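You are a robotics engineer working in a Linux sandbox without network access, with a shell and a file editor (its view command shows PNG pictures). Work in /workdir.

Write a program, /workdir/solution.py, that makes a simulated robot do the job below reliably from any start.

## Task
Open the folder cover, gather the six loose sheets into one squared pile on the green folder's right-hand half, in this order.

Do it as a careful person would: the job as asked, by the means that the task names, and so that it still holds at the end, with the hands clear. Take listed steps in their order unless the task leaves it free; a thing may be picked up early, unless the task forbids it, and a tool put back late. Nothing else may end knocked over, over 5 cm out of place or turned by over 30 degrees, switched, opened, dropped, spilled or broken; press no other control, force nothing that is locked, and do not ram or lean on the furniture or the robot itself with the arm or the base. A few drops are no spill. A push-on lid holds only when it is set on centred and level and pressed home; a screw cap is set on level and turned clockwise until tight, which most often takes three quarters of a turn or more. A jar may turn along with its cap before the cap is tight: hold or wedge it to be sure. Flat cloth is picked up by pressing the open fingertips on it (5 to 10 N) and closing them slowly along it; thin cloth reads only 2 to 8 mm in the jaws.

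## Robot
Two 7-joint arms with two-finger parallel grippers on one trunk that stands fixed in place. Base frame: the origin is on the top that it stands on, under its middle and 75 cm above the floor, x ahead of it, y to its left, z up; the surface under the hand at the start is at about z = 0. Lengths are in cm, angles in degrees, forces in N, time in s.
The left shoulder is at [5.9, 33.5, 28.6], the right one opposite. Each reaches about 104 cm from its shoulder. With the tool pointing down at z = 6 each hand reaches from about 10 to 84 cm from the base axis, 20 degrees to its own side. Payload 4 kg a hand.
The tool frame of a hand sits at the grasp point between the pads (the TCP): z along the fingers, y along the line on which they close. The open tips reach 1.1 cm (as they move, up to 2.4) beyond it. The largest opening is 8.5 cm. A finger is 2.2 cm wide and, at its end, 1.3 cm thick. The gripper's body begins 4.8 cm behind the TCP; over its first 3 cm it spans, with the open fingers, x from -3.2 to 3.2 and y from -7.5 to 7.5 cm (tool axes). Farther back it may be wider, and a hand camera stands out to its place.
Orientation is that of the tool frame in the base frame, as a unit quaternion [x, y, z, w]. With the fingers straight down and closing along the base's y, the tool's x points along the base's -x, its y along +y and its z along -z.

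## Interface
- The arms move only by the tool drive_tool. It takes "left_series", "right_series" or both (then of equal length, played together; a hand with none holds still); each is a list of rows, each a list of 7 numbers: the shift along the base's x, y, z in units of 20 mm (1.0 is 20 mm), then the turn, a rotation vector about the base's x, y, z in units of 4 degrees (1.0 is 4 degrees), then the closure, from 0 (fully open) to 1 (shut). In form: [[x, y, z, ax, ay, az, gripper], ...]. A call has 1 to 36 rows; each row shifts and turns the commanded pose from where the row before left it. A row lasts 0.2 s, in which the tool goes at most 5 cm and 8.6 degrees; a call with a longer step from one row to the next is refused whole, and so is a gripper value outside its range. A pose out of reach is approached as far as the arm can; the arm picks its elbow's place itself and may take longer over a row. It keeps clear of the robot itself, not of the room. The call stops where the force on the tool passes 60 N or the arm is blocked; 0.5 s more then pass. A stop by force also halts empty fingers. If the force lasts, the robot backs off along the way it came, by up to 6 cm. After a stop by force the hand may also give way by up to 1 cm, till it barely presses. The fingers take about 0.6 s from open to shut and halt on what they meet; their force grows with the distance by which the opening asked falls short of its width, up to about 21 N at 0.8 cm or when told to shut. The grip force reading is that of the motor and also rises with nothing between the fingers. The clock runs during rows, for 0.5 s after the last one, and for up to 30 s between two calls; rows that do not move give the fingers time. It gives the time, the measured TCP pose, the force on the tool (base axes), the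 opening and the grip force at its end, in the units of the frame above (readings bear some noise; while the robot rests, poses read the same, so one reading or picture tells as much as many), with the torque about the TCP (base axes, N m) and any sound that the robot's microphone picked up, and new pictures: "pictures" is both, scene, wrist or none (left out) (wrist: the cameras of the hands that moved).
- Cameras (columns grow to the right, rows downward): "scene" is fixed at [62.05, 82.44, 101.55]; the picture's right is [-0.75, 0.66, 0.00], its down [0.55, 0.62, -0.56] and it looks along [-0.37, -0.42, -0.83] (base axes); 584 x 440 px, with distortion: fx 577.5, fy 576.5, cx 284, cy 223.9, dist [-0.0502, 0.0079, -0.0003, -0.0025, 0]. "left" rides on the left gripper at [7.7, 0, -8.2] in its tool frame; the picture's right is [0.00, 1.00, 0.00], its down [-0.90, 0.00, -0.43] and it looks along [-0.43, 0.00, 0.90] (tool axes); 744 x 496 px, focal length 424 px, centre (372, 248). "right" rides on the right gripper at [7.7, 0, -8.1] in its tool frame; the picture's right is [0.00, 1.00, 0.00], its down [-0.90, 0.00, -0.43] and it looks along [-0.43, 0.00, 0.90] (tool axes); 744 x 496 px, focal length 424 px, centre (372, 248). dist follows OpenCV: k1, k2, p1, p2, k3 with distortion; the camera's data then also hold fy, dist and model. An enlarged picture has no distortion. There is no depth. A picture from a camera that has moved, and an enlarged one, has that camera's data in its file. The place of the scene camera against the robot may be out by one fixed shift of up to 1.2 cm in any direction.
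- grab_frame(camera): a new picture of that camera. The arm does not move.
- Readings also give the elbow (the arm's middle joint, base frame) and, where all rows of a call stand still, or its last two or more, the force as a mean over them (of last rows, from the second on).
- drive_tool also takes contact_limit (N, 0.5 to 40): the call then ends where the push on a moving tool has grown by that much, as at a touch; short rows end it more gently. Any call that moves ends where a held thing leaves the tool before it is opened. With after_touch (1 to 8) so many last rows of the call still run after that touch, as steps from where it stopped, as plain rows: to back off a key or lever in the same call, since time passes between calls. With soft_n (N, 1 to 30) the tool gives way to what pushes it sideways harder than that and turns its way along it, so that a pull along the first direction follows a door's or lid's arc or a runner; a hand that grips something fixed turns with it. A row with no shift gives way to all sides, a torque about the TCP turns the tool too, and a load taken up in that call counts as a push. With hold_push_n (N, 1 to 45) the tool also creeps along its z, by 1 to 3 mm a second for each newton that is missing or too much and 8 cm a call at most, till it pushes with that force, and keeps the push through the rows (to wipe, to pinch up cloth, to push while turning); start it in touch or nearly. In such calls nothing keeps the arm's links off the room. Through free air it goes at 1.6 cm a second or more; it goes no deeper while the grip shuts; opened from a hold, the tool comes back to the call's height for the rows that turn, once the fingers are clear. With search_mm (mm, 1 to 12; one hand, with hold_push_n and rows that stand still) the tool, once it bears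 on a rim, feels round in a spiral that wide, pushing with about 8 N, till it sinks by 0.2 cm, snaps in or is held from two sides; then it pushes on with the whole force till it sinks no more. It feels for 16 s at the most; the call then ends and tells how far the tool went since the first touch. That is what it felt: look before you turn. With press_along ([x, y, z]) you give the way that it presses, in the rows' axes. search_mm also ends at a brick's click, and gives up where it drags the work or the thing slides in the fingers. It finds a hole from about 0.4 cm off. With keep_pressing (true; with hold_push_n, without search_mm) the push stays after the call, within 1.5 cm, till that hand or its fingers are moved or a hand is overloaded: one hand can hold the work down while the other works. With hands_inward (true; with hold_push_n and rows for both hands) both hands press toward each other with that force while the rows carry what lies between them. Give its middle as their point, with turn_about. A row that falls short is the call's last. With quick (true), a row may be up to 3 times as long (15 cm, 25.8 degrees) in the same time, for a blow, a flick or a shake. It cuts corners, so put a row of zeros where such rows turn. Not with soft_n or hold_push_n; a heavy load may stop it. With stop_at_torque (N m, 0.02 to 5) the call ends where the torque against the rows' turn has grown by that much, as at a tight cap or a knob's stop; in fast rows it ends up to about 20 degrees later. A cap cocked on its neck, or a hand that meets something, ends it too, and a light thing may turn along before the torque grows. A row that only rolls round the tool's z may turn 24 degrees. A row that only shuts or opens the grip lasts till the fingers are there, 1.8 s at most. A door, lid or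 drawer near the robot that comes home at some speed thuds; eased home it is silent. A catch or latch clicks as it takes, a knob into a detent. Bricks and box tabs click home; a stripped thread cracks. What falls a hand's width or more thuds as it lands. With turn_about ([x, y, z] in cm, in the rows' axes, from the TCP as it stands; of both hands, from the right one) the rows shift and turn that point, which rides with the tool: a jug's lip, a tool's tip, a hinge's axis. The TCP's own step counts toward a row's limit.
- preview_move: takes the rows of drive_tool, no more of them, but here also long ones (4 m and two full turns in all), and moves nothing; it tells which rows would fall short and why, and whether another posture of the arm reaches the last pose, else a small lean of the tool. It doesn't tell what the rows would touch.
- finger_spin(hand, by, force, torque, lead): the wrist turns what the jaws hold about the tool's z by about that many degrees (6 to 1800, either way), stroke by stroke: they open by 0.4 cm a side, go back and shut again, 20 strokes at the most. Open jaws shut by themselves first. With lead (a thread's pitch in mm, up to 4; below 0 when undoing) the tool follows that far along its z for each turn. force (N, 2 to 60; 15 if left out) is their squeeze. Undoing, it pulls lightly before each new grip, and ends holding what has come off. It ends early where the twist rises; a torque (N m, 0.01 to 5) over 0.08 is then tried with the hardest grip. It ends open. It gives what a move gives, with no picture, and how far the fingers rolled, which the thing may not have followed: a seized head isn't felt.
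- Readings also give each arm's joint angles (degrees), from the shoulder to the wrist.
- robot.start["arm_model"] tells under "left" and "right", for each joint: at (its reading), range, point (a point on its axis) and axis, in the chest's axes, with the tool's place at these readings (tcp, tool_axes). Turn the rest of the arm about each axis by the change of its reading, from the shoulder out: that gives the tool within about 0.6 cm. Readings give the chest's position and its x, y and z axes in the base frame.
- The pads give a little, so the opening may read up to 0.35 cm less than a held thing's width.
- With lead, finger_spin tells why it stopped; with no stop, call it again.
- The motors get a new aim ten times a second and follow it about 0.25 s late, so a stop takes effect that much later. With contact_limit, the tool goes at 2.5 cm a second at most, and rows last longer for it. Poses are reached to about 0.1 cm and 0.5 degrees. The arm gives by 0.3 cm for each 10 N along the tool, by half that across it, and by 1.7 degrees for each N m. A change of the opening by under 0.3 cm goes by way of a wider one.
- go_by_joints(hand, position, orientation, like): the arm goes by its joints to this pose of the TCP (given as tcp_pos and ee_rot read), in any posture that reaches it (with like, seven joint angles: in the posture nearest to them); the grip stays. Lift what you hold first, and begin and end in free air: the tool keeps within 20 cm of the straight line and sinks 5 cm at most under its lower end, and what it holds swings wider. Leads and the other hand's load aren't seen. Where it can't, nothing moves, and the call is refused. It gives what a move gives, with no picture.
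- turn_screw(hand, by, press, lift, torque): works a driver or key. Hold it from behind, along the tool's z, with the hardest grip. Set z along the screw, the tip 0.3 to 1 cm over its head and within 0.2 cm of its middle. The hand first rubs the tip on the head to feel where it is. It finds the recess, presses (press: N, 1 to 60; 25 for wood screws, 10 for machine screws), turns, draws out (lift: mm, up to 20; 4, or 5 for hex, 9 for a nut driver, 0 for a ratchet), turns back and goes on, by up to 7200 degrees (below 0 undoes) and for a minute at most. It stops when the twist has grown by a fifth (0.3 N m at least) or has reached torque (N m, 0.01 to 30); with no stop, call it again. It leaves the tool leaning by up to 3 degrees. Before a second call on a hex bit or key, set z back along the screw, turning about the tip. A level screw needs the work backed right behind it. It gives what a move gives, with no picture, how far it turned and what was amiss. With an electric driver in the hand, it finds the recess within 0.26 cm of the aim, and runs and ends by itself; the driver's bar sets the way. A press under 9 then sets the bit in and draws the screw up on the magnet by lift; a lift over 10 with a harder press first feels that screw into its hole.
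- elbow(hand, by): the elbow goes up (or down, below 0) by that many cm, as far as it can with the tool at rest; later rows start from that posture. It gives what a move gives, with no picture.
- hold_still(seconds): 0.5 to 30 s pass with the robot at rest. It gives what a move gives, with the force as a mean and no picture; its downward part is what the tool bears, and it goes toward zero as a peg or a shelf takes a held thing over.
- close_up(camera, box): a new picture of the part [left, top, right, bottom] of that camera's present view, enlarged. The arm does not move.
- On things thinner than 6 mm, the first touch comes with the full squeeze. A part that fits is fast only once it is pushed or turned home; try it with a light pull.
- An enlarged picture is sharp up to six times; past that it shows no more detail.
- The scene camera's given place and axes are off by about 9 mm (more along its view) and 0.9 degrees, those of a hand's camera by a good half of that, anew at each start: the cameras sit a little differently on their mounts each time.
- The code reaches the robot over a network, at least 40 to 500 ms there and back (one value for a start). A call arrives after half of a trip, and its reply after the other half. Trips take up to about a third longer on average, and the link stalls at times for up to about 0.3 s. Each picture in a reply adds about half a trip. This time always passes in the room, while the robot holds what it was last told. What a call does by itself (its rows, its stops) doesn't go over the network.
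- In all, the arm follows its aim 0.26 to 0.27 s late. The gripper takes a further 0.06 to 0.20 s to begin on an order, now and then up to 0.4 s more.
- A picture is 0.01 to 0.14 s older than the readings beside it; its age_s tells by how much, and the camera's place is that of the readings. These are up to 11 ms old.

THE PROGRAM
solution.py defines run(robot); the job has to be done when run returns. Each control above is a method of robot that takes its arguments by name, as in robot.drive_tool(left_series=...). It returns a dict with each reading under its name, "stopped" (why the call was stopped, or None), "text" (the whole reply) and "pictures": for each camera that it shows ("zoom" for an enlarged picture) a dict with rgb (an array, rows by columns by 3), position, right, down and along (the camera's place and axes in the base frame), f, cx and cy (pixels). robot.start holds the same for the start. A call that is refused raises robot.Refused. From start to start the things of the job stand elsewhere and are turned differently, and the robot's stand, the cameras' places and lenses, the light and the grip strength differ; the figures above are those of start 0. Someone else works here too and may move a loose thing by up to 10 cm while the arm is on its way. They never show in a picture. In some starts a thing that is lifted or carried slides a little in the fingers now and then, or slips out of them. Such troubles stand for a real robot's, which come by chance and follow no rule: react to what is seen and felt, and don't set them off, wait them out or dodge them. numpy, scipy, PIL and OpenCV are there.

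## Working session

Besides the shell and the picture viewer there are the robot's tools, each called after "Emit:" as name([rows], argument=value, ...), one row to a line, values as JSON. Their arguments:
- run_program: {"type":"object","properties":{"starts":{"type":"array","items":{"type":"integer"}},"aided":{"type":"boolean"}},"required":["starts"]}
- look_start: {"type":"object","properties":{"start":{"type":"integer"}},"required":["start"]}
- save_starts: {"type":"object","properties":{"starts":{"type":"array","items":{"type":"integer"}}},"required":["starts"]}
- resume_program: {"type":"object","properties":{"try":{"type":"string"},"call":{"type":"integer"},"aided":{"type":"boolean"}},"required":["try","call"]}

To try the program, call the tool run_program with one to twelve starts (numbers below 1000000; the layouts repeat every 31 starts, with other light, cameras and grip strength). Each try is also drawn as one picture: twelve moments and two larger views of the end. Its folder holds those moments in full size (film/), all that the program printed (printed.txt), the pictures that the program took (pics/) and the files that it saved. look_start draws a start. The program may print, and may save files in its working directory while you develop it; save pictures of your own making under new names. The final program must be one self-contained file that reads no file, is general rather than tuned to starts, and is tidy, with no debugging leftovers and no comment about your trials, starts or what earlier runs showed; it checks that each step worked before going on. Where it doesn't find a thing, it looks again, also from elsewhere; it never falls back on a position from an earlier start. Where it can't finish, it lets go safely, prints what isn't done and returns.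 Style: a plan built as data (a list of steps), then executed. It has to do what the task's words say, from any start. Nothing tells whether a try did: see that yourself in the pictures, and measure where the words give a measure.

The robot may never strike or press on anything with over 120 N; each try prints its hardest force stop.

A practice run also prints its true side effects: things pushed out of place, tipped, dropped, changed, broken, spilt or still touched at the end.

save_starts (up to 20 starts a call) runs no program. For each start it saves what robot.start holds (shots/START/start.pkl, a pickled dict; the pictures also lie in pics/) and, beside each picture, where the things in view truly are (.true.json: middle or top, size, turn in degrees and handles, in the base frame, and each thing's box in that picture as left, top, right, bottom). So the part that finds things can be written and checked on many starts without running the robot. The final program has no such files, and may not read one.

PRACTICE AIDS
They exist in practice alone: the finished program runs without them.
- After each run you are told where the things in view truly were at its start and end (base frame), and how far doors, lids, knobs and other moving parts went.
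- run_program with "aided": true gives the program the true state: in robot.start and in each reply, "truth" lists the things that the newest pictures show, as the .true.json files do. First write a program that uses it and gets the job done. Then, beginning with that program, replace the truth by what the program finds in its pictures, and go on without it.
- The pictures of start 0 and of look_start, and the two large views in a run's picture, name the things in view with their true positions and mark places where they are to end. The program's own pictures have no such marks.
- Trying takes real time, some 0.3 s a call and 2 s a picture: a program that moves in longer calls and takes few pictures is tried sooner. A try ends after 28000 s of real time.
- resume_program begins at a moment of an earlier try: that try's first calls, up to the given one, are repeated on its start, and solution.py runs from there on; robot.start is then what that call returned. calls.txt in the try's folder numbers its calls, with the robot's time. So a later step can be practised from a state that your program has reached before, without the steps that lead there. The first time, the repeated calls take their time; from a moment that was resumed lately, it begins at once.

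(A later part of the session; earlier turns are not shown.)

Emit:
run_program(starts=[0,31,62,93,124,25,56], aided=true)

```text
start 0: the program ran to its end; ended at 186 s after 74 calls; force stops 0; side effects: none; picture: runs/022_start0/film.png
truly, at the start (base frame, cm): folder cover middle [22.9, 60.3, 0.4], turned to -0.3 degrees (shut 0.0, open 180.0); sheet of paper middle [42.8, 31.5, 0.0]; sheet of paper middle [46.6, 16.7, 0.0]; sheet of paper middle [47.9, -4.7, 0.0]; sheet of paper middle [48.2, 5.4, 0.1]; sheet of paper middle [38.0, 23.5, 0.1]; sheet of paper middle [37.9, 2.8, 0.1]; green folder middle [22.3, 60.6, 0.3], turned 154.0 degrees; right monitor screen middle [42.0, -24.8, 25.2], turned to 1.6 degrees (shut 0.0, open 12.0); right monitor dimmer key middle [24.7, -21.9, 11.8], slid to -0.0 (shut 0.0, open 0.2); right monitor brighter key middle [22.5, -21.8, 11.7], slid to -0.0 (shut 0.0, open 0.2); right monitor power key middle [19.9, -21.7, 11.6], slid to -0.0 (shut 0.0, open 0.2); left monitor screen middle [63.6, 65.4, 25.3], turned to 0.0 degrees (shut 0.0, open 12.0)
truly, at the end (base frame, cm): folder cover middle [22.9, 60.3, 0.4], turned to -0.3 degrees (shut 0.0, open 180.0); sheet of paper middle [36.2, 6.9, 0.0]; sheet of paper middle [36.5, 6.9, 0.1]; sheet of paper middle [36.2, 6.9, 0.1]; sheet of paper middle [36.5, 6.9, 0.1]; sheet of paper middle [36.2, 6.9, 0.2]; sheet of paper middle [36.3, 6.9, 0.2]; green folder middle [22.3, 60.6, 0.3], turned 154.0 degrees; keypad dot key middle [70.1, 9.4, 4.1], slid to -0.0 (shut 0.0, open 0.3); keypad zero key middle [70.1, 12.2, 4.1], slid to -0.0 (shut 0.0, open 0.3); keypad enter key middle [71.0, 7.5, 3.9], slid to -0.0 (shut 0.0, open 0.3); right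 key middle [70.1, 15.5, 4.1], slid to -0.0 (shut 0.0, open 0.3); keypad three key middle [71.9, 9.4, 3.6], slid to -0.0 (shut 0.0, open 0.3); keypad two key middle [71.9, 11.2, 3.6], slid to -0.0 (shut 0.0, open 0.3); keypad one key middle [71.9, 13.1, 3.6], slid to -0.0 (shut 0.0, open 0.3); down key middle [70.1, 17.4, 4.1], slid to -0.0 (shut 0.0, open 0.3)
truly, parts that move: folder cover turns from 0 (shut) to 180 (open) degrees: -0.3 at the start, -0.3 to -0.3 on the way, -0.3 at the end; right monitor screen turns from 0 (shut) to 12 (open) degrees: 1.6 at the start, 1.6 to 1.6 on the way, 1.6 at the end; right monitor dimmer key slides from 0 (shut) to 2 (open) mm: -0 at the start, -0 to -0 on the way, -0 at the end; right monitor brighter key slides from 0 (shut) to 2 (open) mm: -0 at the start, -0 to -0 on the way, -0 at the end; right monitor power key slides from 0 (shut) to 2 (open) mm: -0 at the start, -0 to -0 on the way, -0 at the end; left monitor screen turns from 0 (shut) to 12 (open) degrees: 0 at the start, 0 to 0 on the way, 0 at the end; right mouse right button slides from 0 (shut) to 1 (open) mm: -0 at the start, -0 to -0 on the way, -0 at the end; right mouse wheel turns from 0 (shut) to 360 (open) degrees: 0 at the start, 0 to 0 on the way, 0 at the end
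log 0

start 31: the program ran to its end; ended at 88 s after 37 calls; force stops 0; side effects: none; picture: runs/022_start31/film.png
truly, at the start (base frame, cm): folder cover middle [22.9, 60.3, 0.4], turned to -0.3 degrees (shut 0.0, open 180.0); sheet of paper middle [42.8, 31.5, 0.0]; sheet of paper middle [46.6, 16.7, 0.0]; sheet of paper middle [47.9, -4.7, 0.0]; sheet of paper middle [48.2, 5.4, 0.1]; sheet of paper middle [38.0, 23.5, 0.1]; sheet of paper middle [37.9, 2.8, 0.1]; green folder middle [22.3, 60.6, 0.3], turned 154.0 degrees; right monitor screen middle [42.0, -24.8, 25.2], turned to 1.6 degrees (shut 0.0, open 12.0); right monitor dimmer key middle [24.7, -21.9, 11.8], slid to -0.0 (shut 0.0, open 0.2); right monitor brighter key middle [22.5, -21.8, 11.7], slid to -0.0 (shut 0.0, open 0.2); right monitor power key middle [19.9, -21.7, 11.6], slid to -0.0 (shut 0.0, open 0.2)
truly, at the end (base frame, cm): folder cover middle [22.9, 60.3, 0.4], turned to -0.3 degrees (shut 0.0, open 180.0); sheet of paper middle [33.4, 6.6, 0.0]; sheet of paper middle [35.3, 6.6, 0.1]; sheet of paper middle [34.0, 6.6, 0.1]; sheet of paper middle [33.7, 6.6, 0.1]; sheet of paper middle [24.6, 6.7, 0.1]; sheet of paper middle [22.2, 5.9, 0.2]; green folder middle [22.3, 60.6, 0.3], turned 154.0 degrees; right monitor dimmer key middle [25.4, -20.3, 10.1], slid to -0.0 (shut 0.0, open 0.2); paper clip middle [46.0, -20.3, 1.2], turned 171.0 degrees; right monitor brighter key middle [23.3, -20.0, 10.1], slid to -0.0 (shut 0.0, open 0.2); right mouse cord middle [37.2, -24.8, 1.3]; right monitor power key middle [20.7, -19.6, 10.0], slid to -0.0 (shut 0.0, open 0.2); mouse cord plug middle [42.7, -27.8, 1.5], turned -9.0 degrees; right monitor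 screen middle [42.4, -23.7, 23.9], turned to 2.3 degrees (shut 0.0, open 12.0); right mouse right button middle [49.6, -25.9, 3.3], slid to -0.0 (shut 0.0, open 0.1)
truly, parts that move: folder cover turns from 0 (shut) to 180 (open) degrees: -0.3 at the start, -0.3 to -0.3 on the way, -0.3 at the end; right monitor screen turns from 0 (shut) to 12 (open) degrees: 1.6 at the start, 1.6 to 1.6 on the way, 1.6 at the end; right monitor dimmer key slides from 0 (shut) to 2 (open) mm: -0 at the start, -0 to -0 on the way, -0 at the end; right monitor brighter key slides from 0 (shut) to 2 (open) mm: -0 at the start, -0 to -0 on the way, -0 at the end; right monitor power key slides from 0 (shut) to 2 (open) mm: -0 at the start, -0 to -0 on the way, -0 at the end; right mouse right button slides from 0 (shut) to 1 (open) mm: -0 at the start, -0 to -0 on the way, -0 at the end; right mouse wheel turns from 0 (shut) to 360 (open) degrees: 0 at the start, 0 to 0 on the way, 0 at the end; right mouse left button slides from 0 (shut) to 1 (open) mm: -0 at the start, -0 to -0 on the way, -0 at the end
log 1

start 62: the program ran to its end; ended at 192 s after 78 calls; force stops 0; side effects: none; picture: runs/022_start62/film.png
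truly, at the start (base frame, cm): folder cover middle [22.9, 60.3, 0.4], turned to -0.3 degrees (shut 0.0, open 180.0); sheet of paper middle [42.8, 31.5, 0.0]; sheet of paper middle [46.6, 16.7, 0.0]; sheet of paper middle [47.9, -4.7, 0.0]; sheet of paper middle [48.2, 5.4, 0.1]; sheet of paper middle [38.0, 23.5, 0.1]; sheet of paper middle [37.9, 2.8, 0.1]; green folder middle [22.3, 60.6, 0.3], turned 154.0 degrees; right monitor screen middle [42.0, -24.8, 25.2], turned to 1.6 degrees (shut 0.0, open 12.0); right monitor dimmer key middle [24.7, -21.9, 11.8], slid to -0.0 (shut 0.0, open 0.2); right monitor brighter key middle [22.5, -21.8, 11.7], slid to -0.0 (shut 0.0, open 0.2)
truly, at the end (base frame, cm): folder cover middle [22.9, 60.3, 0.4], turned to -0.3 degrees (shut 0.0, open 180.0); sheet of paper middle [36.2, 8.7, 0.0]; sheet of paper middle [36.2, 8.7, 0.1]; sheet of paper middle [36.2, 8.6, 0.1]; sheet of paper middle [36.2, 8.5, 0.1]; sheet of paper middle [36.1, 8.0, 0.6]; sheet of paper middle [36.2, 7.1, 0.8]; green folder middle [22.3, 60.6, 0.3], turned 154.0 degrees; keypad dot key middle [70.1, 9.4, 4.1], slid to -0.0 (shut 0.0, open 0.3); keypad zero key middle [70.1, 12.2, 4.1], slid to -0.0 (shut 0.0, open 0.3); keypad enter key middle [71.0, 7.5, 3.9], slid to -0.0 (shut 0.0, open 0.3); right key middle [70.1, 15.5, 4.1], slid to -0.0 (shut 0.0, open 0.3); keypad three key middle [71.9, 9.4, 3.6], slid to -0.0 (shut 0.0, open 0.3); keypad two key middle [71.9, 11.2, 3.6], slid to -0.0 (shut 0.0, open 0.3); down key middle [70.1, 17.4, 4.1], slid to -0.0 (shut 0.0, open 0.3); keypad one key middle [71.9, 13.1, 3.6], slid to -0.0 (shut 0.0, open 0.3)
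truly, parts that move: folder cover turns from 0 (shut) to 180 (open) degrees: -0.3 at the start, -0.3 to -0.3 on the way, -0.3 at the end; right monitor screen turns from 0 (shut) to 12 (open) degrees: 1.6 at the start, 1.6 to 1.6 on the way, 1.6 at the end; right monitor dimmer key slides from 0 (shut) to 2 (open) mm: -0 at the start, -0 to -0 on the way, -0 at the end; right monitor brighter key slides from 0 (shut) to 2 (open) mm: -0 at the start, -0 to -0 on the way, -0 at the end; right mouse right button slides from 0 (shut) to 1 (open) mm: -0 at the start, -0 to -0 on the way, -0 at the end; right mouse wheel turns from 0 (shut) to 360 (open) degrees: 0 at the start, 0 to 0 on the way, 0 at the end; right mouse left button slides from 0 (shut) to 1 (open) mm: -0 at the start, -0 to -0 on the way, -0 at the end; left monitor power key slides from 0 (shut) to 2 (open) mm: -0 at the start, -0 to -0 on the way, -0 at the end
log 3

start 93: the program ran to its end; ended at 197 s after 72 calls; force stops 0; side effects: none; picture: runs/022_start93/film.png
truly, at the start (base frame, cm): folder cover middle [22.9, 60.3, 0.4], turned to -0.3 degrees (shut 0.0, open 180.0); sheet of paper middle [42.8, 31.5, 0.0]; sheet of paper middle [46.6, 16.7, 0.0]; sheet of paper middle [47.9, -4.7, 0.0]; sheet of paper middle [48.2, 5.4, 0.1]; sheet of paper middle [38.0, 23.5, 0.1]; sheet of paper middle [37.9, 2.8, 0.1]; green folder middle [22.3, 60.6, 0.3], turned 154.0 degrees; right monitor screen middle [42.0, -24.8, 25.2], turned to 1.6 degrees (shut 0.0, open 12.0); right monitor dimmer key middle [24.7, -21.9, 11.8], slid to -0.0 (shut 0.0, open 0.2); right monitor brighter key middle [22.5, -21.8, 11.7], slid to -0.0 (shut 0.0, open 0.2); right monitor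 power key middle [19.9, -21.7, 11.6], slid to -0.0 (shut 0.0, open 0.2)
truly, at the end (base frame, cm): folder cover middle [22.9, 60.3, 0.4], turned to -0.3 degrees (shut 0.0, open 180.0); sheet of paper middle [36.8, 6.9, 0.1]; sheet of paper middle [36.9, 2.0, 0.2]; sheet of paper middle [36.9, 2.1, 0.3]; sheet of paper middle [36.9, 2.1, 0.4]; sheet of paper middle [36.9, 2.8, 0.5]; green folder middle [22.3, 60.6, 0.3], turned 154.0 degrees; keypad dot key middle [70.1, 9.4, 4.1], slid to -0.0 (shut 0.0, open 0.3); keypad zero key middle [70.1, 12.2, 4.1], slid to -0.0 (shut 0.0, open 0.3); keypad enter key middle [71.0, 7.5, 3.9], slid to -0.0 (shut 0.0, open 0.3); right key middle [70.1, 15.5, 4.1], slid to -0.0 (shut 0.0, open 0.3); keypad three key middle [71.9, 9.4, 3.6], slid to -0.0 (shut 0.0, open 0.3); keypad two key middle [71.9, 11.2, 3.6], slid to -0.0 (shut 0.0, open 0.3); keypad one key middle [71.9, 13.1, 3.6], slid to -0.0 (shut 0.0, open 0.3); down key middle [70.1, 17.4, 4.1], slid to -0.0 (shut 0.0, open 0.3); left key middle [70.1, 19.3, 4.1], slid to -0.0 (shut 0.0, open 0.3)
truly, parts that move: folder cover turns from 0 (shut) to 180 (open) degrees: -0.3 at the start, -0.3 to -0.3 on the way, -0.3 at the end; right monitor screen turns from 0 (shut) to 12 (open) degrees: 1.6 at the start, 1.6 to 1.6 on the way, 1.6 at the end; right monitor dimmer key slides from 0 (shut) to 2 (open) mm: -0 at the start, -0 to -0 on the way, -0 at the end; right monitor brighter key slides from 0 (shut) to 2 (open) mm: -0 at the start, -0 to -0 on the way, -0 at the end; right monitor power key slides from 0 (shut) to 2 (open) mm: -0 at the start, -0 to -0 on the way, -0 at the end; right mouse right button slides from 0 (shut) to 1 (open) mm: -0 at the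 start, -0 to -0 on the way, -0 at the end; right mouse wheel turns from 0 (shut) to 360 (open) degrees: 0 at the start, 0 to 0 on the way, 0 at the end; right mouse left button slides from 0 (shut) to 1 (open) mm: -0 at the start, -0 to -0 on the way, -0 at the end
log 6

start 124: the program ran to its end; ended at 191 s after 77 calls; force stops 0; side effects: none; picture: runs/022_start124/film.png
truly, at the start (base frame, cm): folder cover middle [22.9, 60.3, 0.4], turned to -0.3 degrees (shut 0.0, open 180.0); sheet of paper middle [42.8, 31.5, 0.0]; sheet of paper middle [46.6, 16.7, 0.0]; sheet of paper middle [47.9, -4.7, 0.0]; sheet of paper middle [48.2, 5.4, 0.1]; sheet of paper middle [38.0, 23.5, 0.1]; sheet of paper middle [37.9, 2.8, 0.1]; green folder middle [22.3, 60.6, 0.3], turned 154.0 degrees; right monitor screen middle [42.0, -24.8, 25.2], turned to 1.6 degrees (shut 0.0, open 12.0); left monitor screen middle [63.5, 65.4, 25.3], turned to 0.0 degrees (shut 0.0, open 12.0); left monitor dimmer key middle [62.3, 47.5, 12.5], slid to -0.0 (shut 0.0, open 0.2); left monitor brighter key middle [62.4, 45.3, 12.5], slid to -0.0 (shut 0.0, open 0.2); left monitor power key middle [62.6, 42.7, 12.5], slid to -0.0 (shut 0.0, open 0.2)
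truly, at the end (base frame, cm): folder cover middle [22.9, 60.3, 0.4], turned to -0.3 degrees (shut 0.0, open 180.0); sheet of paper middle [36.0, 6.7, 0.0]; sheet of paper middle [36.6, 6.7, 0.1]; sheet of paper middle [36.0, 6.7, 0.1]; sheet of paper middle [36.5, 6.7, 0.1]; sheet of paper middle [36.0, 6.7, 0.2]; sheet of paper middle [36.1, 6.7, 0.2]; green folder middle [22.3, 60.6, 0.3], turned 154.0 degrees; keypad dot key middle [70.1, 9.4, 4.1], slid to -0.0 (shut 0.0, open 0.3); keypad zero key middle [70.1, 12.2, 4.1], slid to -0.0 (shut 0.0, open 0.3); keypad enter key middle [71.0, 7.5, 3.9], slid to -0.0 (shut 0.0, open 0.3); right key middle [70.1, 15.5, 4.1], slid to -0.0 (shut 0.0, open 0.3); keypad three key middle [71.9, 9.4, 3.6], slid to -0.0 (shut 0.0, open 0.3); keypad two key middle [71.9, 11.3, 3.6], slid to -0.0 (shut 0.0, open 0.3); keypad one key middle [71.9, 13.2, 3.6], slid to -0.0 (shut 0.0, open 0.3); down key middle [70.1, 17.4, 4.1], slid to -0.0 (shut 0.0, open 0.3)
truly, parts that move: folder cover turns from 0 (shut) to 180 (open) degrees: -0.3 at the start, -0.3 to -0.3 on the way, -0.3 at the end; right monitor screen turns from 0 (shut) to 12 (open) degrees: 1.6 at the start, 1.6 to 1.6 on the way, 1.6 at the end; left monitor screen turns from 0 (shut) to 12 (open) degrees: 0 at the start, 0 to 0 on the way, 0 at the end; left monitor dimmer key slides from 0 (shut) to 2 (open) mm: -0 at the start, -0 to -0 on the way, -0 at the end; left monitor brighter key slides from 0 (shut) to 2 (open) mm: -0 at the start, -0 to -0 on the way, -0 at the end; left monitor power key slides from 0 (shut) to 2 (open) mm: -0 at the start, -0 to -0 on the way, -0 at the end; right mouse right button slides from 0 (shut) to 1 (open) mm: -0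 at the start, -0 to -0 on the way, -0 at the end; right mouse wheel turns from 0 (shut) to 360 (open) degrees: 0 at the start, 0 to 0 on the way, 0 at the end
log 4

start 25: the program ran to its end; ended at 178 s after 62 calls; force stops 1, the hardest at 60 N; side effects: none; picture: runs/022_start25/film.png
truly, at the start (base frame, cm): folder cover middle [22.5, 59.9, 0.4], turned to -0.3 degrees (shut 0.0, open 180.0); sheet of paper middle [42.8, 31.5, 0.0]; sheet of paper middle [46.6, 16.7, 0.0]; sheet of paper middle [47.9, -4.7, 0.0]; sheet of paper middle [48.2, 5.4, 0.1]; sheet of paper middle [38.0, 23.5, 0.1]; sheet of paper middle [37.9, 2.8, 0.1]; green folder middle [22.5, 59.3, 0.3], turned -91.0 degrees; right monitor screen middle [42.0, -24.8, 25.2], turned to 1.6 degrees (shut 0.0, open 12.0); right monitor tilt joint middle [41.8, -27.7, 26.2], turned to 0.0 degrees (shut -5.0, open 22.0); right monitor height slide middle [43.0, -29.6, 26.2], slid to 4.67 (shut 0.0, open 10.0)
truly, at the end (base frame, cm): folder cover middle [29.4, 22.3, 0.4], turned to -0.3 degrees (shut 0.0, open 180.0); sheet of paper middle [58.6, 7.4, 0.7]; sheet of paper middle [52.1, 6.3, 0.9]; sheet of paper middle [51.0, 6.4, 1.1]; sheet of paper middle [47.3, 6.9, 1.1]; sheet of paper middle [47.3, 6.9, 1.2]; green folder middle [29.2, 21.7, 0.3], turned -109.0 degrees; left key middle [70.2, 19.2, 4.0], slid to -0.0 (shut 0.0, open 0.3); right ctrl key middle [70.3, 21.8, 4.0], slid to -0.0 (shut 0.0, open 0.3); down key middle [70.2, 17.3, 4.0], slid to -0.0 (shut 0.0, open 0.3); menu key middle [70.3, 24.2, 4.0], slid to -0.0 (shut 0.0, open 0.3); sym key middle [70.3, 26.6, 4.0], slid to -0.0 (shut 0.0, open 0.3); right alt key middle [70.3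, 28.9, 4.0], slid to -0.0 (shut 0.0, open 0.3); right shift key middle [72.1, 23.2, 3.5], slid to -0.0 (shut 0.0, open 0.3); keypad dot key middle [70.2, 9.3, 4.0], slid to -0.0 (shut 0.0, open 0.3); slash key middle [72.1, 26.8, 3.5], slid to -0.0 (shut 0.0, open 0.3)
truly, parts that move: folder cover turns from 0 (shut) to 180 (open) degrees: -0.3 at the start, -0.3 to -0.3 on the way, -0.3 at the end; right monitor screen turns from 0 (shut) to 12 (open) degrees: 1.6 at the start, 1.6 to 1.6 on the way, 1.6 at the end; right monitor tilt joint turns from -5 (shut) to 22 (open) degrees: 0 at the start, 0 to 0 on the way, 0 at the end; right monitor height slide slides from 0 (shut) to 100 (open) mm: 46.7 at the start, 11.8 to 46.7 on the way, 11.8 at the end; right mouse right button slides from 0 (shut) to 1 (open) mm: -0 at the start, -0 to -0 on the way, -0 at the end; keypad dot key slides from 0 (shut) to 3 (open) mm: -0 at the start, -0 to -0 on the way, -0 at the end; left monitor power key slides from 0 (shut) to 2 (open) mm: -0 at the start, -0 to -0 on the way, -0 at the end; left monitor brighter key slides from 0 (shut) to 2 (open) mm: -0 at the start, -0 to -0 on the way, -0 at the end
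log 2

start 56: the program ran to its end; ended at 193 s after 80 calls; force stops 0; side effects: none; picture: runs/022_start56/film.png
truly, at the start (base frame, cm): folder cover middle [22.5, 59.9, 0.4], turned to -0.3 degrees (shut 0.0, open 180.0); sheet of paper middle [42.8, 31.5, 0.0]; sheet of paper middle [46.6, 16.7, 0.0]; sheet of paper middle [47.9, -4.7, 0.0]; sheet of paper middle [48.2, 5.4, 0.1]; sheet of paper middle [38.0, 23.5, 0.1]; sheet of paper middle [37.9, 2.8, 0.1]; green folder middle [22.5, 59.3, 0.3], turned -91.0 degrees; right monitor screen middle [42.0, -24.8, 25.2], turned to 1.6 degrees (shut 0.0, open 12.0); left monitor screen middle [63.6, 65.4, 25.3], turned to 0.0 degrees (shut 0.0, open 12.0); left monitor dimmer key middle [62.3, 47.5, 12.5], slid to -0.0 (shut 0.0, open 0.2); left monitor brighter key middle [62.4, 45.3, 12.5], slid to -0.0 (shut 0.0, open 0.2); left monitor power key middle [62.6, 42.7, 12.5], slid to -0.0 (shut 0.0, open 0.2); right monitor middle [43.2, -26.9, 17.3], turned 177.0 degrees; paper clip middle [45.3, -21.2, 1.2], turned 177.0 degrees; computer tower middle [74.6, -10.0, 17.0], turned -92.0 degrees
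truly, at the end (base frame, cm): folder cover middle [22.5, 59.9, 0.4], turned to -0.3 degrees (shut 0.0, open 180.0); sheet of paper middle [38.6, 7.9, 0.1]; sheet of paper middle [38.4, 7.6, 0.2]; sheet of paper middle [38.2, 7.8, 0.2]; sheet of paper middle [38.7, 7.9, 0.3]; sheet of paper middle [38.6, 7.9, 0.3]; sheet of paper middle [38.5, 7.9, 0.4]; green folder middle [22.5, 59.3, 0.3], turned -91.0 degrees; keypad dot key middle [70.1, 9.4, 4.1], slid to -0.0 (shut 0.0, open 0.3); keypad enter key middle [71.0, 7.5, 3.9], slid to -0.0 (shut 0.0, open 0.3); keypad zero key middle [70.1, 12.2, 4.1], slid to -0.0 (shut 0.0, open 0.3); keypad three key middle [71.9, 9.4, 3.6], slid to -0.0 (shut 0.0, open 0.3); right key middle [70.1, 15.5, 4.1], slid to -0.0 (shut 0.0, open 0.3); keypad two key middle [71.9, 11.2, 3.6], slid to -0.0 (shut 0.0, open 0.3); keypad one key middle [71.9, 13.1, 3.6], slid to -0.0 (shut 0.0, open 0.3); down key middle [70.1, 17.4, 4.1], slid to -0.0 (shut 0.0, open 0.3)
truly, parts that move: folder cover turns from 0 (shut) to 180 (open) degrees: -0.3 at the start, -0.3 to -0.3 on the way, -0.3 at the end; right monitor screen turns from 0 (shut) to 12 (open) degrees: 1.6 at the start, 1.6 to 1.6 on the way, 1.6 at the end; left monitor screen turns from 0 (shut) to 12 (open) degrees: 0 at the start, 0 to 0 on the way, 0 at the end; left monitor dimmer key slides from 0 (shut) to 2 (open) mm: -0 at the start, -0 to -0 on the way, -0 at the end; left monitor brighter key slides from 0 (shut) to 2 (open) mm: -0 at the start, -0 to -0 on the way, -0 at the end; left monitor power key slides from 0 (shut) to 2 (open) mm: -0 at the start, -0 to -0 on the way, -0 at the end; right mouse right button slides from 0 (shut) to 1 (open) mm: -0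 at the start, -0 to -0 on the way, -0 at the end; right mouse wheel turns from 0 (shut) to 360 (open) degrees: 0 at the start, 0 to 0 on the way, 0 at the end
log 5
```

```bash
cd /workdir; cat solution.py; echo ------; cat dev/motion.py; echo ------; cat dev/work.py
```

```text
for _f in ('motion','aid','truth_eyes','work'): exec(open('/workdir/dev/%s.py'%_f).read())
VAR=[dict(),dict(gather='press'),dict(lean=0,second=()),dict(gather='press',lean=0,over=0.2),dict(over=0.0,slow=2,second=()),dict(gather='press',lean=-2,narrow=0.5,second=()),dict(lean=0,force=6,over=0.2,first=(10,0,0))]
def run(robot):
    k=ticket(); setlog(k); P.update(VAR[k%len(VAR)]); print(VAR[k%len(VAR)])
    j=Job(robot); shp(j.arms,'start')
    try:
        j.sweep(); j.square()
    except robot.Refused as e: print('REFUSED',e,j.arms.aim)
------
import re
import numpy as np
import cv2
from itertools import zip_longest
from scipy.spatial.transform import Rotation as Rot

L, R = 'left', 'right'
SHOULDER = {L: np.array([6.0, 33.0, 28.6]), R: np.array([6.0, -33.0, 28.6])}
UPPER_ARM, FOREARM, HAND = 42.1, 31.4, 31.0
DOWN = [0, 0, -1]
FIELDS = dict(z=2, yaw=3, lean=4, roll=5, grip=6)


class Trouble(Exception):
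    """A step did not go as planned."""


def unit(angle):
    return np.array([np.cos(np.radians(angle)), np.sin(np.radians(angle))])


def heading(v):
    return float(np.degrees(np.arctan2(v[1], v[0])))


def wrap(angle, period=360):
    return (angle + period / 2) % period - period / 2


def orient(yaw, lean=0.0, roll=0.0):
    """Fingers down; the hand camera stands out towards -unit(yaw)."""
    return Rot.from_euler('ZYX', [yaw, 180 + lean, roll], degrees=True)


def gap(grip):
    return float(np.interp(grip, [0, .25, .5, .75, 1], [8.53, 6.51, 4.39, 2.24, 0.0]))


def tip(grip):
    """How far the fingertips reach beyond the TCP."""
    return float(np.interp(grip, [0, .25, .5, .75, 1], [1.05, 1.78, 2.22, 2.42, 2.42]))


def least_rows(a, b):
    return int(np.ceil(max(np.linalg.norm((b - a)[:3]) / 4, np.linalg.norm((b - a)[3:6]) / 8)))


def row(a, b):
    spin = (orient(*b[3:6]) * orient(*a[3:6]).inv()).as_rotvec(degrees=True)
    return [*map(float, (b - a)[:3] / 2), *map(float, spin / 4), float(np.clip(b[6], 0, 1))]


class Arms:
    """Turns waypoints into rows. A waypoint is a dict: at (place), by (shift), z, yaw, lean, roll,
    grip, and rows (the least number of rows to spend on it)."""

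    def __init__(self, robot):
        self.robot = robot
        self.last = robot.start if 'left_tcp_pos' in robot.start else robot.hold_still(seconds=0.5)
        self.aim = {hand: np.array([0, 0, 0, 0, 0, 0, 1 - self.last[hand + '_opening'] / 8.53]) for hand in (L, R)}
        for hand in (L, R):
            self.resync(hand)

    def place(self, hand):
        return np.array(self.last[hand + '_tcp_pos'], float)

    def turn(self, hand):
        return Rot.from_quat(self.last[hand + '_ee_rot'])

    def force(self, hand):
        return np.array(self.last[hand + '_contact_force'], float)

    def resync(self, hand):
        yaw, lean, roll = (self.turn(hand) * orient(0).inv()).as_euler('ZYX', degrees=True)
        aim = self.aim[hand]
        aim[:6] = [*self.place(hand), aim[3] + wrap(yaw - aim[3]), lean, -roll]

    @staticmethod
    def target(now, point):
        new = now.copy()
        at = point.get('at', ())
        new[:len(at)] = at
        by = point.get('by', ())
        new[:len(by)] += by
        for name, index in FIELDS.items():
            new[index] = point.get(name, new[index])
        if 'yaw' in point:
            new[3] = now[3] + wrap(new[3] - now[3])
        return new

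    def move(self, left=(), right=(), **options):
        """Plays both lists of waypoints in step."""
        ways = {hand: way for hand, way in ((L, left), (R, right)) if len(way)}
        poses = {hand: [self.aim[hand]] for hand in ways}
        for points in zip_longest(*ways.values(), fillvalue={}):
            legs = {hand: (poses[hand][-1], self.target(poses[hand][-1], point)) for hand, point in zip(ways, points)}
            count = max([point.get('rows', 1) for point in points] + [least_rows(a, b) for a, b in legs.values()])
            for hand, (a, b) in legs.items():
                poses[hand] += list(np.linspace(a, b, count + 1)[1:])
        done, total = 0, len(poses[hand]) - 1
        while done < total:
            part = {hand: poses[hand][done:done + 37] for hand in ways}
            self.last = self.robot.drive_tool(
                **{hand + '_series': [row(a, b) for a, b in zip(way, way[1:])] for hand, way in part.items()}, **options)
            stopped, short = self.last['stopped'] or '', 'out of reach' in self.last['text']
            brushed = re.search(r'row (\d+).*held thing left', stopped)
            done += int(brushed[1]) if brushed else 36
            for hand in ways:
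                self.aim[hand] = poses[hand][min(done, total)].copy()
                if stopped or short or 'hold_push_n' in options:
                    self.resync(hand)
            if brushed:     # paper that slips off a finger ends the call: take up the way again
                print('BRUSHED', stopped[:40])
                for hand in ways:
                    rest = np.array(poses[hand][min(done, total):])
                    if 'hold_push_n' in options:
                        rest[:, 2] += self.aim[hand][2] - rest[0, 2]
                    poses[hand] = [*np.linspace(self.aim[hand], rest[0], 3), *rest[1:]]
                done, total = 0, len(poses[hand]) - 1
            elif short or stopped:
                print('SHORT' if short else 'STOP', stopped[:150], [l for l in self.last['text'].split('\n') if 'reach' in l], {h: self.aim[h].round(1) for h in ways})
                return

    def one(self, hand, way, **options):
        return self.move(**{hand: way}, **options)

    def travel(self, hand, point):
        """Goes through free air to a waypoint, arriving with the elbow where it is clear of the room."""
        new = self.target(self.aim[hand], point)
        turn = orient(*new[3:6])
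        self.last = self.robot.go_by_joints(hand=hand, position=new[:3].tolist(), orientation=turn.as_quat().tolist(),
                                            like=posture(hand, new[:3], turn))
        self.resync(hand)


def posture(hand, place, turn):
    """Joint angles for a pose. The right upper arm points across to the left, away
    from what stands beside its shoulder; the left elbow is uppermost."""
    mirror = np.diag([1, 1 if hand == R else -1, 1])
    tool = Rot.from_matrix(mirror @ turn.as_matrix() @ mirror)
    wrist = mirror @ (place - SHOULDER[hand]) - tool.apply([0, 0, HAND])
    span = np.linalg.norm(wrist)
    axis = wrist / span
    side = np.cross([0, 0, 1], axis) / np.hypot(*axis[:2])
    along = min((span ** 2 + UPPER_ARM ** 2 - FOREARM ** 2) / (2 * span), UPPER_ARM)
    elbows = [axis * along + np.sqrt(UPPER_ARM ** 2 - along ** 2) * (unit(a) @ [np.cross(axis, side), side])
              for a in (range(0, 81) if hand == R else [0])]
    elbow = min(elbows, key=lambda e: abs(heading(e) - 83))

    def pointing(v):
        return [heading(v), np.degrees(np.arctan2(np.hypot(*v[:2]), v[2]))]

    first = pointing(elbow)
    upper = Rot.from_euler('ZY', first, degrees=True)
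    second = pointing(upper.inv().apply(wrist - elbow))
    third = ((upper * Rot.from_euler('ZY', second, degrees=True)).inv() * tool).as_euler('ZYZ', degrees=True)
    joints = (*first, -second[0], second[1], -third[0], third[1], 180 - third[2])
    return [float(wrap(q)) for q in joints]


def toe(point, outward, tilt, grip, side, **more):
    """The waypoint that puts the inner tip edge of the lower finger at this point."""
    yaw = outward - 90 * side
    offset = orient(yaw, 0, tilt * side).apply([0, side * gap(grip) / 2, tip(grip)])
    return dict(at=np.asarray(point, float) - offset, yaw=yaw, lean=0, roll=tilt * side, grip=grip, **more)
------
SHEET = np.array([29.7, 21.0])
FOLDER = np.array([30.8, 24.5])     # along the spine, across it
FOLDER_YAW = -100.0                  # from spine to free edge, once the folder is in its place
PILE_YAW = 0.0
HOVER = 9.0
UPRIGHT = dict(lean=0, roll=0)
SIDES = ((R, -1), (L, 1))
P = dict(gather='fence', first=(14, 5, 0), second=(0,), narrow=0.7, step=0.7, ends=True, force=12, over=0.1, lean=2, slow=1, turn=8, rate=0.9, arch=14.4)


class Job:
    def __init__(self, robot):
        self.arms = Arms(robot)
        self.eyes = Eyes(self.arms)
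        self.pile_spot = self.base_spot = None

    # ---- small moves
    def rise(self, z=HOVER):
        low = {hand: [dict(z=z)] for hand in (L, R) if self.arms.aim[hand][2] < z - 0.3}
        if low:
            self.arms.move(**low)

    def park(self):
        self.arms.travel(R, dict(at=[17, 0, 16], yaw=-180, **UPRIGHT)); elb(self.arms, 'parked')

    def land(self, spots, grip=0.0, surface=0.0, force=4):
        """Sets the fingertips of each hand down at its (place, yaw, lean) and lets them bear on the surface."""
        z = tip(grip) + surface
        poses = {hand: dict(at=[*place, HOVER], yaw=yaw, lean=lean, roll=0, grip=grip) for hand, (place, yaw, lean) in spots.items()}
        for hand, pose in poses.items():
            self.arms.travel(hand, pose)
        self.arms.move(**{hand: [dict(pose, z=z + 0.8, rows=4), dict(z=z + 0.25, rows=2)] for hand, pose in poses.items()})
        self.slide(force, **{hand: [dict(rows=5)] for hand in spots})

    def slide(self, force, **ways):
        self.arms.move(**ways, hold_push_n=force, press_along=DOWN)

    # ---- making room
    def sweep(self):
        arms = self.arms
        points = self.eyes.paper()
        middle = (points.min(0) + points.max(0)) / 2
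        self.base_spot = np.clip(middle + [-10, 26], [32, 38], [34, 40])
        self.pile_spot = self.base_spot + [3, -33]
        if arms.last['right_joint angles'][5] < 0:
            arms.travel(R, dict(z=40))
        spot = self.eyes.paper_end(-1, middle[0])
        hand = L if spot[1] > -12.5 else R
        if hand == L:
            self.park()
        self.land({hand: (spot, -90, 0)}, surface=0.1)
        self.slide(3, **{hand: [dict(by=[self.pile_spot[0] + 1 - spot[0], 11], rows=12)]})
        self.rise()
        shp(arms, 'drawn in')
        points = self.eyes.paper()
        x = points[:, 0].mean()
        if hand == L:
            arms.travel(L, dict(at=[x, 25, HOVER]))
        if P['gather'] == 'press':
            ends = {hand: self.eyes.paper_end(side, x) for hand, side in SIDES}
            self.land({hand: (ends[hand], -90, 0) for hand in ends}, surface=0.1)
            goals = {hand: np.array([self.pile_spot[0] + 1, self.pile_spot[1] + side * 12.5]) for hand, side in SIDES}
            goals[R][1] = np.clip(goals[R][1], ends[R][1], ends[R][1] + 10)
            goals[L][1] = goals[R][1] + 25
            self.slide(3, **{hand: [dict(at=goals[hand], rows=22)] for hand in ends})
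            self.rise()
            shp(arms, 'pressed')
        self.align(90, P['first'])

    def steer_folder(self, centre, goal, by, via):
        """Slides the folder to the goal. On the way the hand stirs it round: a sliding thing is easily turned."""
        out = centre - SHOULDER[L][:2]
        offset = out / np.linalg.norm(out) * np.clip(26.5 - np.linalg.norm(out), 0, 9)
        if np.linalg.norm(offset) > 3:
            by = 0
        yaw = -150 - by / 2
        self.land({L: (centre + offset, yaw, 0)}, surface=0.45, force=P['turn'])
        offset = Rot.from_euler('z', by, degrees=True).apply([*offset, 0])[:2]
        way = []
        if abs(by) > 8:
            way.append(dict(at=via, rows=int(np.linalg.norm(via - centre) / 1.5) + 2))
            count = int(abs(by) / P['rate'] / 2) + 1
            way += [dict(at=via + [1.5, 3.5] * unit(45 * i), yaw=yaw + by * i / count) for i in range(count + 1)]
            centre = via
        way.append(dict(at=goal + offset, yaw=yaw + by, rows=int(np.linalg.norm(goal - centre) / 1.5) + 3))
        self.slide(P['turn'], left=way)
        self.rise()
        fol(self.arms, 'steered by %.0f' % by)

    def place_folder(self):
        via = np.array([self.base_spot[0] + 1, max(46, self.eyes.paper()[:, 1].max() + 24.5)])
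        for _ in range(6):
            centre, yaw = self.eyes.folder()
            by = wrap(FOLDER_YAW - yaw)
            if np.linalg.norm(self.base_spot - centre) < 1.5 and abs(by) < 3:
                return
            self.steer_folder(centre, self.base_spot, by, via)

    # ---- the cover
    def open_cover(self, tilt=10):
        arms = self.arms
        centre, yaw = self.eyes.folder()
        out, along = unit(yaw), unit(yaw + 90)
        hinge = centre - out * FOLDER[1] / 2
        grip, near, far = 0.5, -11, 6

        def arc(offset, radius, angle):
            return np.array([*(hinge + along * offset + out * radius * unit(angle)[0]), 0.3 + radius * unit(angle)[1]])

        def lifter(point, tilt, **more):
            return toe(point, yaw, tilt, grip, 1, **more)

        def receiver(radius, angle, grip):
            return dict(at=arc(far, radius, angle), yaw=yaw - 90, grip=grip, roll=np.interp(angle, [70, 90, 150], [20, 0, -22]))

        edge = hinge + out * 25.8 + along * near
        self.land({L: (hinge - out * 2.3 + along * (near + 8), yaw, 0)}, force=5)
        arms.travel(R, lifter([*edge, HOVER - 2], tilt)); elb(arms, 'lifter')
        arms.one(L, [dict(rows=2)], hold_push_n=5, keep_pressing=True)
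        hinge = hinge - out * 1.2
        arms.one(R, [lifter([*edge, 0.8], tilt, rows=4), lifter([*edge, 0.3], tilt, rows=2)])
        self.slide(2, right=[dict(rows=5), dict(by=-out * 3.0, rows=14), dict(rows=2)])
        fol(arms, 'in')
        arms.one(R, [dict(by=[*(-out * 0.1), 1.0], rows=6), dict(rows=2)])
        fol(arms, 'up')
        if arms.force(R)[:2] @ out < 1.5:
            arms.resync(L)
            arms.move([dict(by=[*-out, 8])], [dict(by=[*(out * 2), 6])])
            return False
        point = arms.place(R) + arms.turn(R).apply([0, gap(grip) / 2, tip(grip)])
        hinge = hinge + out * ((point[:2] - hinge) @ out - 23.95)
        for angle, radius, tilt in ((3, 23.85, 18), (5, 23.6, 25), (10, 23.2, 31), (18, 22.7, 36)):
            arms.one(R, [lifter(arc(near, radius, angle), tilt, rows=4)]); elb(arms, 'tilted')
            fol(arms, 'minded')
        arms.resync(L)
        arms.one(L, [dict(by=[*-out, 3]), dict(at=[*(hinge - out * 6 + along * far), 20]),
                     dict(at=[*(hinge - out * 2 + along * far), 34], yaw=yaw - 90, grip=0.3)])
        arms.one(R, [lifter(arc(near, 22.2, angle), 32 + angle / 5) for angle in range(25, 71, 5)]); elb(arms, '70'); fol(arms, '70')
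        arms.one(L, [receiver(31, 70, 0.3), receiver(23.5, 70, 0.3), receiver(23.5, 70, 0.55), dict(rows=2)])
        arms.one(R, [dict(by=[*(out * 3.5), 3.5]), dict(by=[*(out * 15), 0], roll=15)])
        arms.one(L, [receiver(23.5, angle, 0.55) for angle in range(75, 156, 5)]
                 + [toe(arc(far, 22.8, angle), yaw + 180, 22, 0.55, -1) for angle in (163, 168, 172, 175, 177, 178.5)])
        arms.one(L, [dict(by=-out * 1.8, rows=6), dict(by=[0, 0, 6], roll=-10), dict(z=12, roll=0), dict(at=hinge)])
        fol(arms, 'open')
        return True

    # ---- squaring
    def fences(self, centre, axis, half):
        """The hands stand as two fences on either side of the paper, leaning a little towards it."""
        self.land({hand: (centre + side * unit(axis) * (half + 1.1), axis + 90 - 90 * side, -P['lean']) for hand, side in SIDES}, force=6)

    def squeeze(self, axis, stages, force=None):
        """Moves both fences through stages (centre, half of their distance, grip, rows)."""
        ways = {hand: [dict()] for hand in (L, R)}
        before = 0
        for centre, half, grip, rows in stages:
            for hand, side in SIDES:
                ways[hand].append(dict(at=centre + side * unit(axis) * (half + 1.1), by=[0, 0, tip(grip) - tip(before)], grip=grip, rows=rows))
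            before = grip
        self.slide(force or P['force'], **ways)

    def approach(self, centre, axis, half):
        travel = max(np.linalg.norm(self.arms.place(hand)[:2] - centre - side * unit(axis) * (half + 1.1)) for hand, side in SIDES)
        return [(centre, half, 0, int(travel / P['step']) + 2)]

    @staticmethod
    def stroke(centre, size, slack):
        """The fingers of both fences part along a circle: this turns each sheet to within slack degrees of square."""
        def wide(grip):
            return gap(grip) / 2 + 0.8
        radius = np.hypot((size + wide(0) * unit(slack)[1]) / unit(slack)[0] - P['over'], wide(0))
        grips = np.linspace(P['narrow'], 0, 9)
        halves = np.sqrt(radius ** 2 - np.array([wide(g) for g in grips]) ** 2)
        return ([(centre, halves[0] + 0.3, 0, 2), (centre, halves[0] + 0.3, grips[0], 4)]
                + [(centre, half, grip, P['slow']) for half, grip in zip(halves, grips)] + [(centre, halves[-1], 0, 2)])

    def let_go(self, axis, by=1.0):
        self.slide(4, **{hand: [dict(by=side * unit(axis) * by, rows=4)] for hand, side in SIDES})
        self.rise()

    def extent(self, axis):
        axes = np.array([unit(axis), unit(axis + 90)])
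        points = self.eyes.paper() @ axes.T
        across = (points[:, 1].min() + points[:, 1].max()) / 2
        near = points[abs(points[:, 1] - across) < 7, 0]
        return np.array([(near.min() + near.max()) / 2, across]) @ axes, np.ptp(near) / 2

    def align(self, axis, slacks, ends=False):
        size = SHEET[int(abs(axis) > 45)] / 2
        centre, half = self.extent(axis)
        self.fences(centre, axis, half + 1.3)
        goal = centre + unit(axis) * np.clip((self.pile_spot - centre) @ unit(axis), -3 - half + size, 3 + half - size)
        self.squeeze(axis, self.approach(goal, axis, min(half, size + (3 if size < 12 else 1.2))), 6); shp(self.arms, 'closed %d' % axis)
        for slack in slacks:
            self.squeeze(axis, self.stroke(goal, size, slack)); shp(self.arms, 'stroke %d/%d' % (axis, slack))
        if not slacks:
            self.squeeze(axis, self.approach(goal, axis, size - P['over']) + [(goal, size - P['over'], 0, 2)]); shp(self.arms, 'plain %d' % axis)
        if ends:
            for offset in (-6, 6, -6):
                spot = goal + unit(axis + 90) * offset
                self.squeeze(axis, [(goal, size + 0.8, 0, 3), (spot, size + 0.8, 0, 6), (spot, size - P['over'], 0, 4), (spot, size - P['over'], 0, 2), (spot, size + 0.8, 0, 3)])
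                shp(self.arms, 'end %d' % offset)
        self.let_go(axis)
        self.pile = goal

    def square(self):
        self.align(0, P['second'])
        self.align(90, (3, 0, 0), P['ends'])
        self.align(0, ())
        shp(self.arms, 'free')

    # ---- onto the folder
    def transfer(self):
        arms = self.arms
        centre, yaw = self.eyes.base()
        out, along = unit(yaw), unit(yaw + 90)
        corner = centre + out * FOLDER[1] / 2 + along * FOLDER[0] / 2
        u, v = unit(PILE_YAW), unit(PILE_YAW + 90)
        entry = corner - u * (SHEET[0] / 2 - 4) - v * SHEET[1] / 2
        self.fences(self.pile, PILE_YAW, 16.5)
        self.close_in(self.pile, PILE_YAW, P['arch']); rel(arms, 'arched')
        for shift, tag in ((-1.5, 'near'), (3.5, 'entered')):
            self.close_in(entry + v * shift, PILE_YAW, P['arch'], 5); rel(arms, tag)
        self.let_go(PILE_YAW, 1.4); rel(arms, 'flat')
        arms.travel(L, dict(at=[*(centre + along * 6 + out * 14), 12], yaw=yaw))
        self.land({L: (centre - out * 16.5 + along * 3, yaw, 0)}, surface=0.1, force=8)
        pile, angle = entry + v * 3.5, PILE_YAW

        def spot(c, a):
            return c - unit(a) * 6 - unit(a + 90) * 7.5
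        arms.one(L, [dict(rows=2)], hold_push_n=8, keep_pressing=True)
        self.land({R: (spot(pile, angle), angle - 90, 0)}, surface=0.4)
        rows = int(np.linalg.norm(centre - pile) / 0.8) + 2
        self.slide(3, right=[dict(), dict(at=spot(centre, yaw + 90), yaw=yaw, rows=rows), dict()]); elb(arms, 'dragged')
        arms.resync(L)
        self.rise(); rel(arms, 'dragged')
        self.park(); rel(arms, 'end')
```

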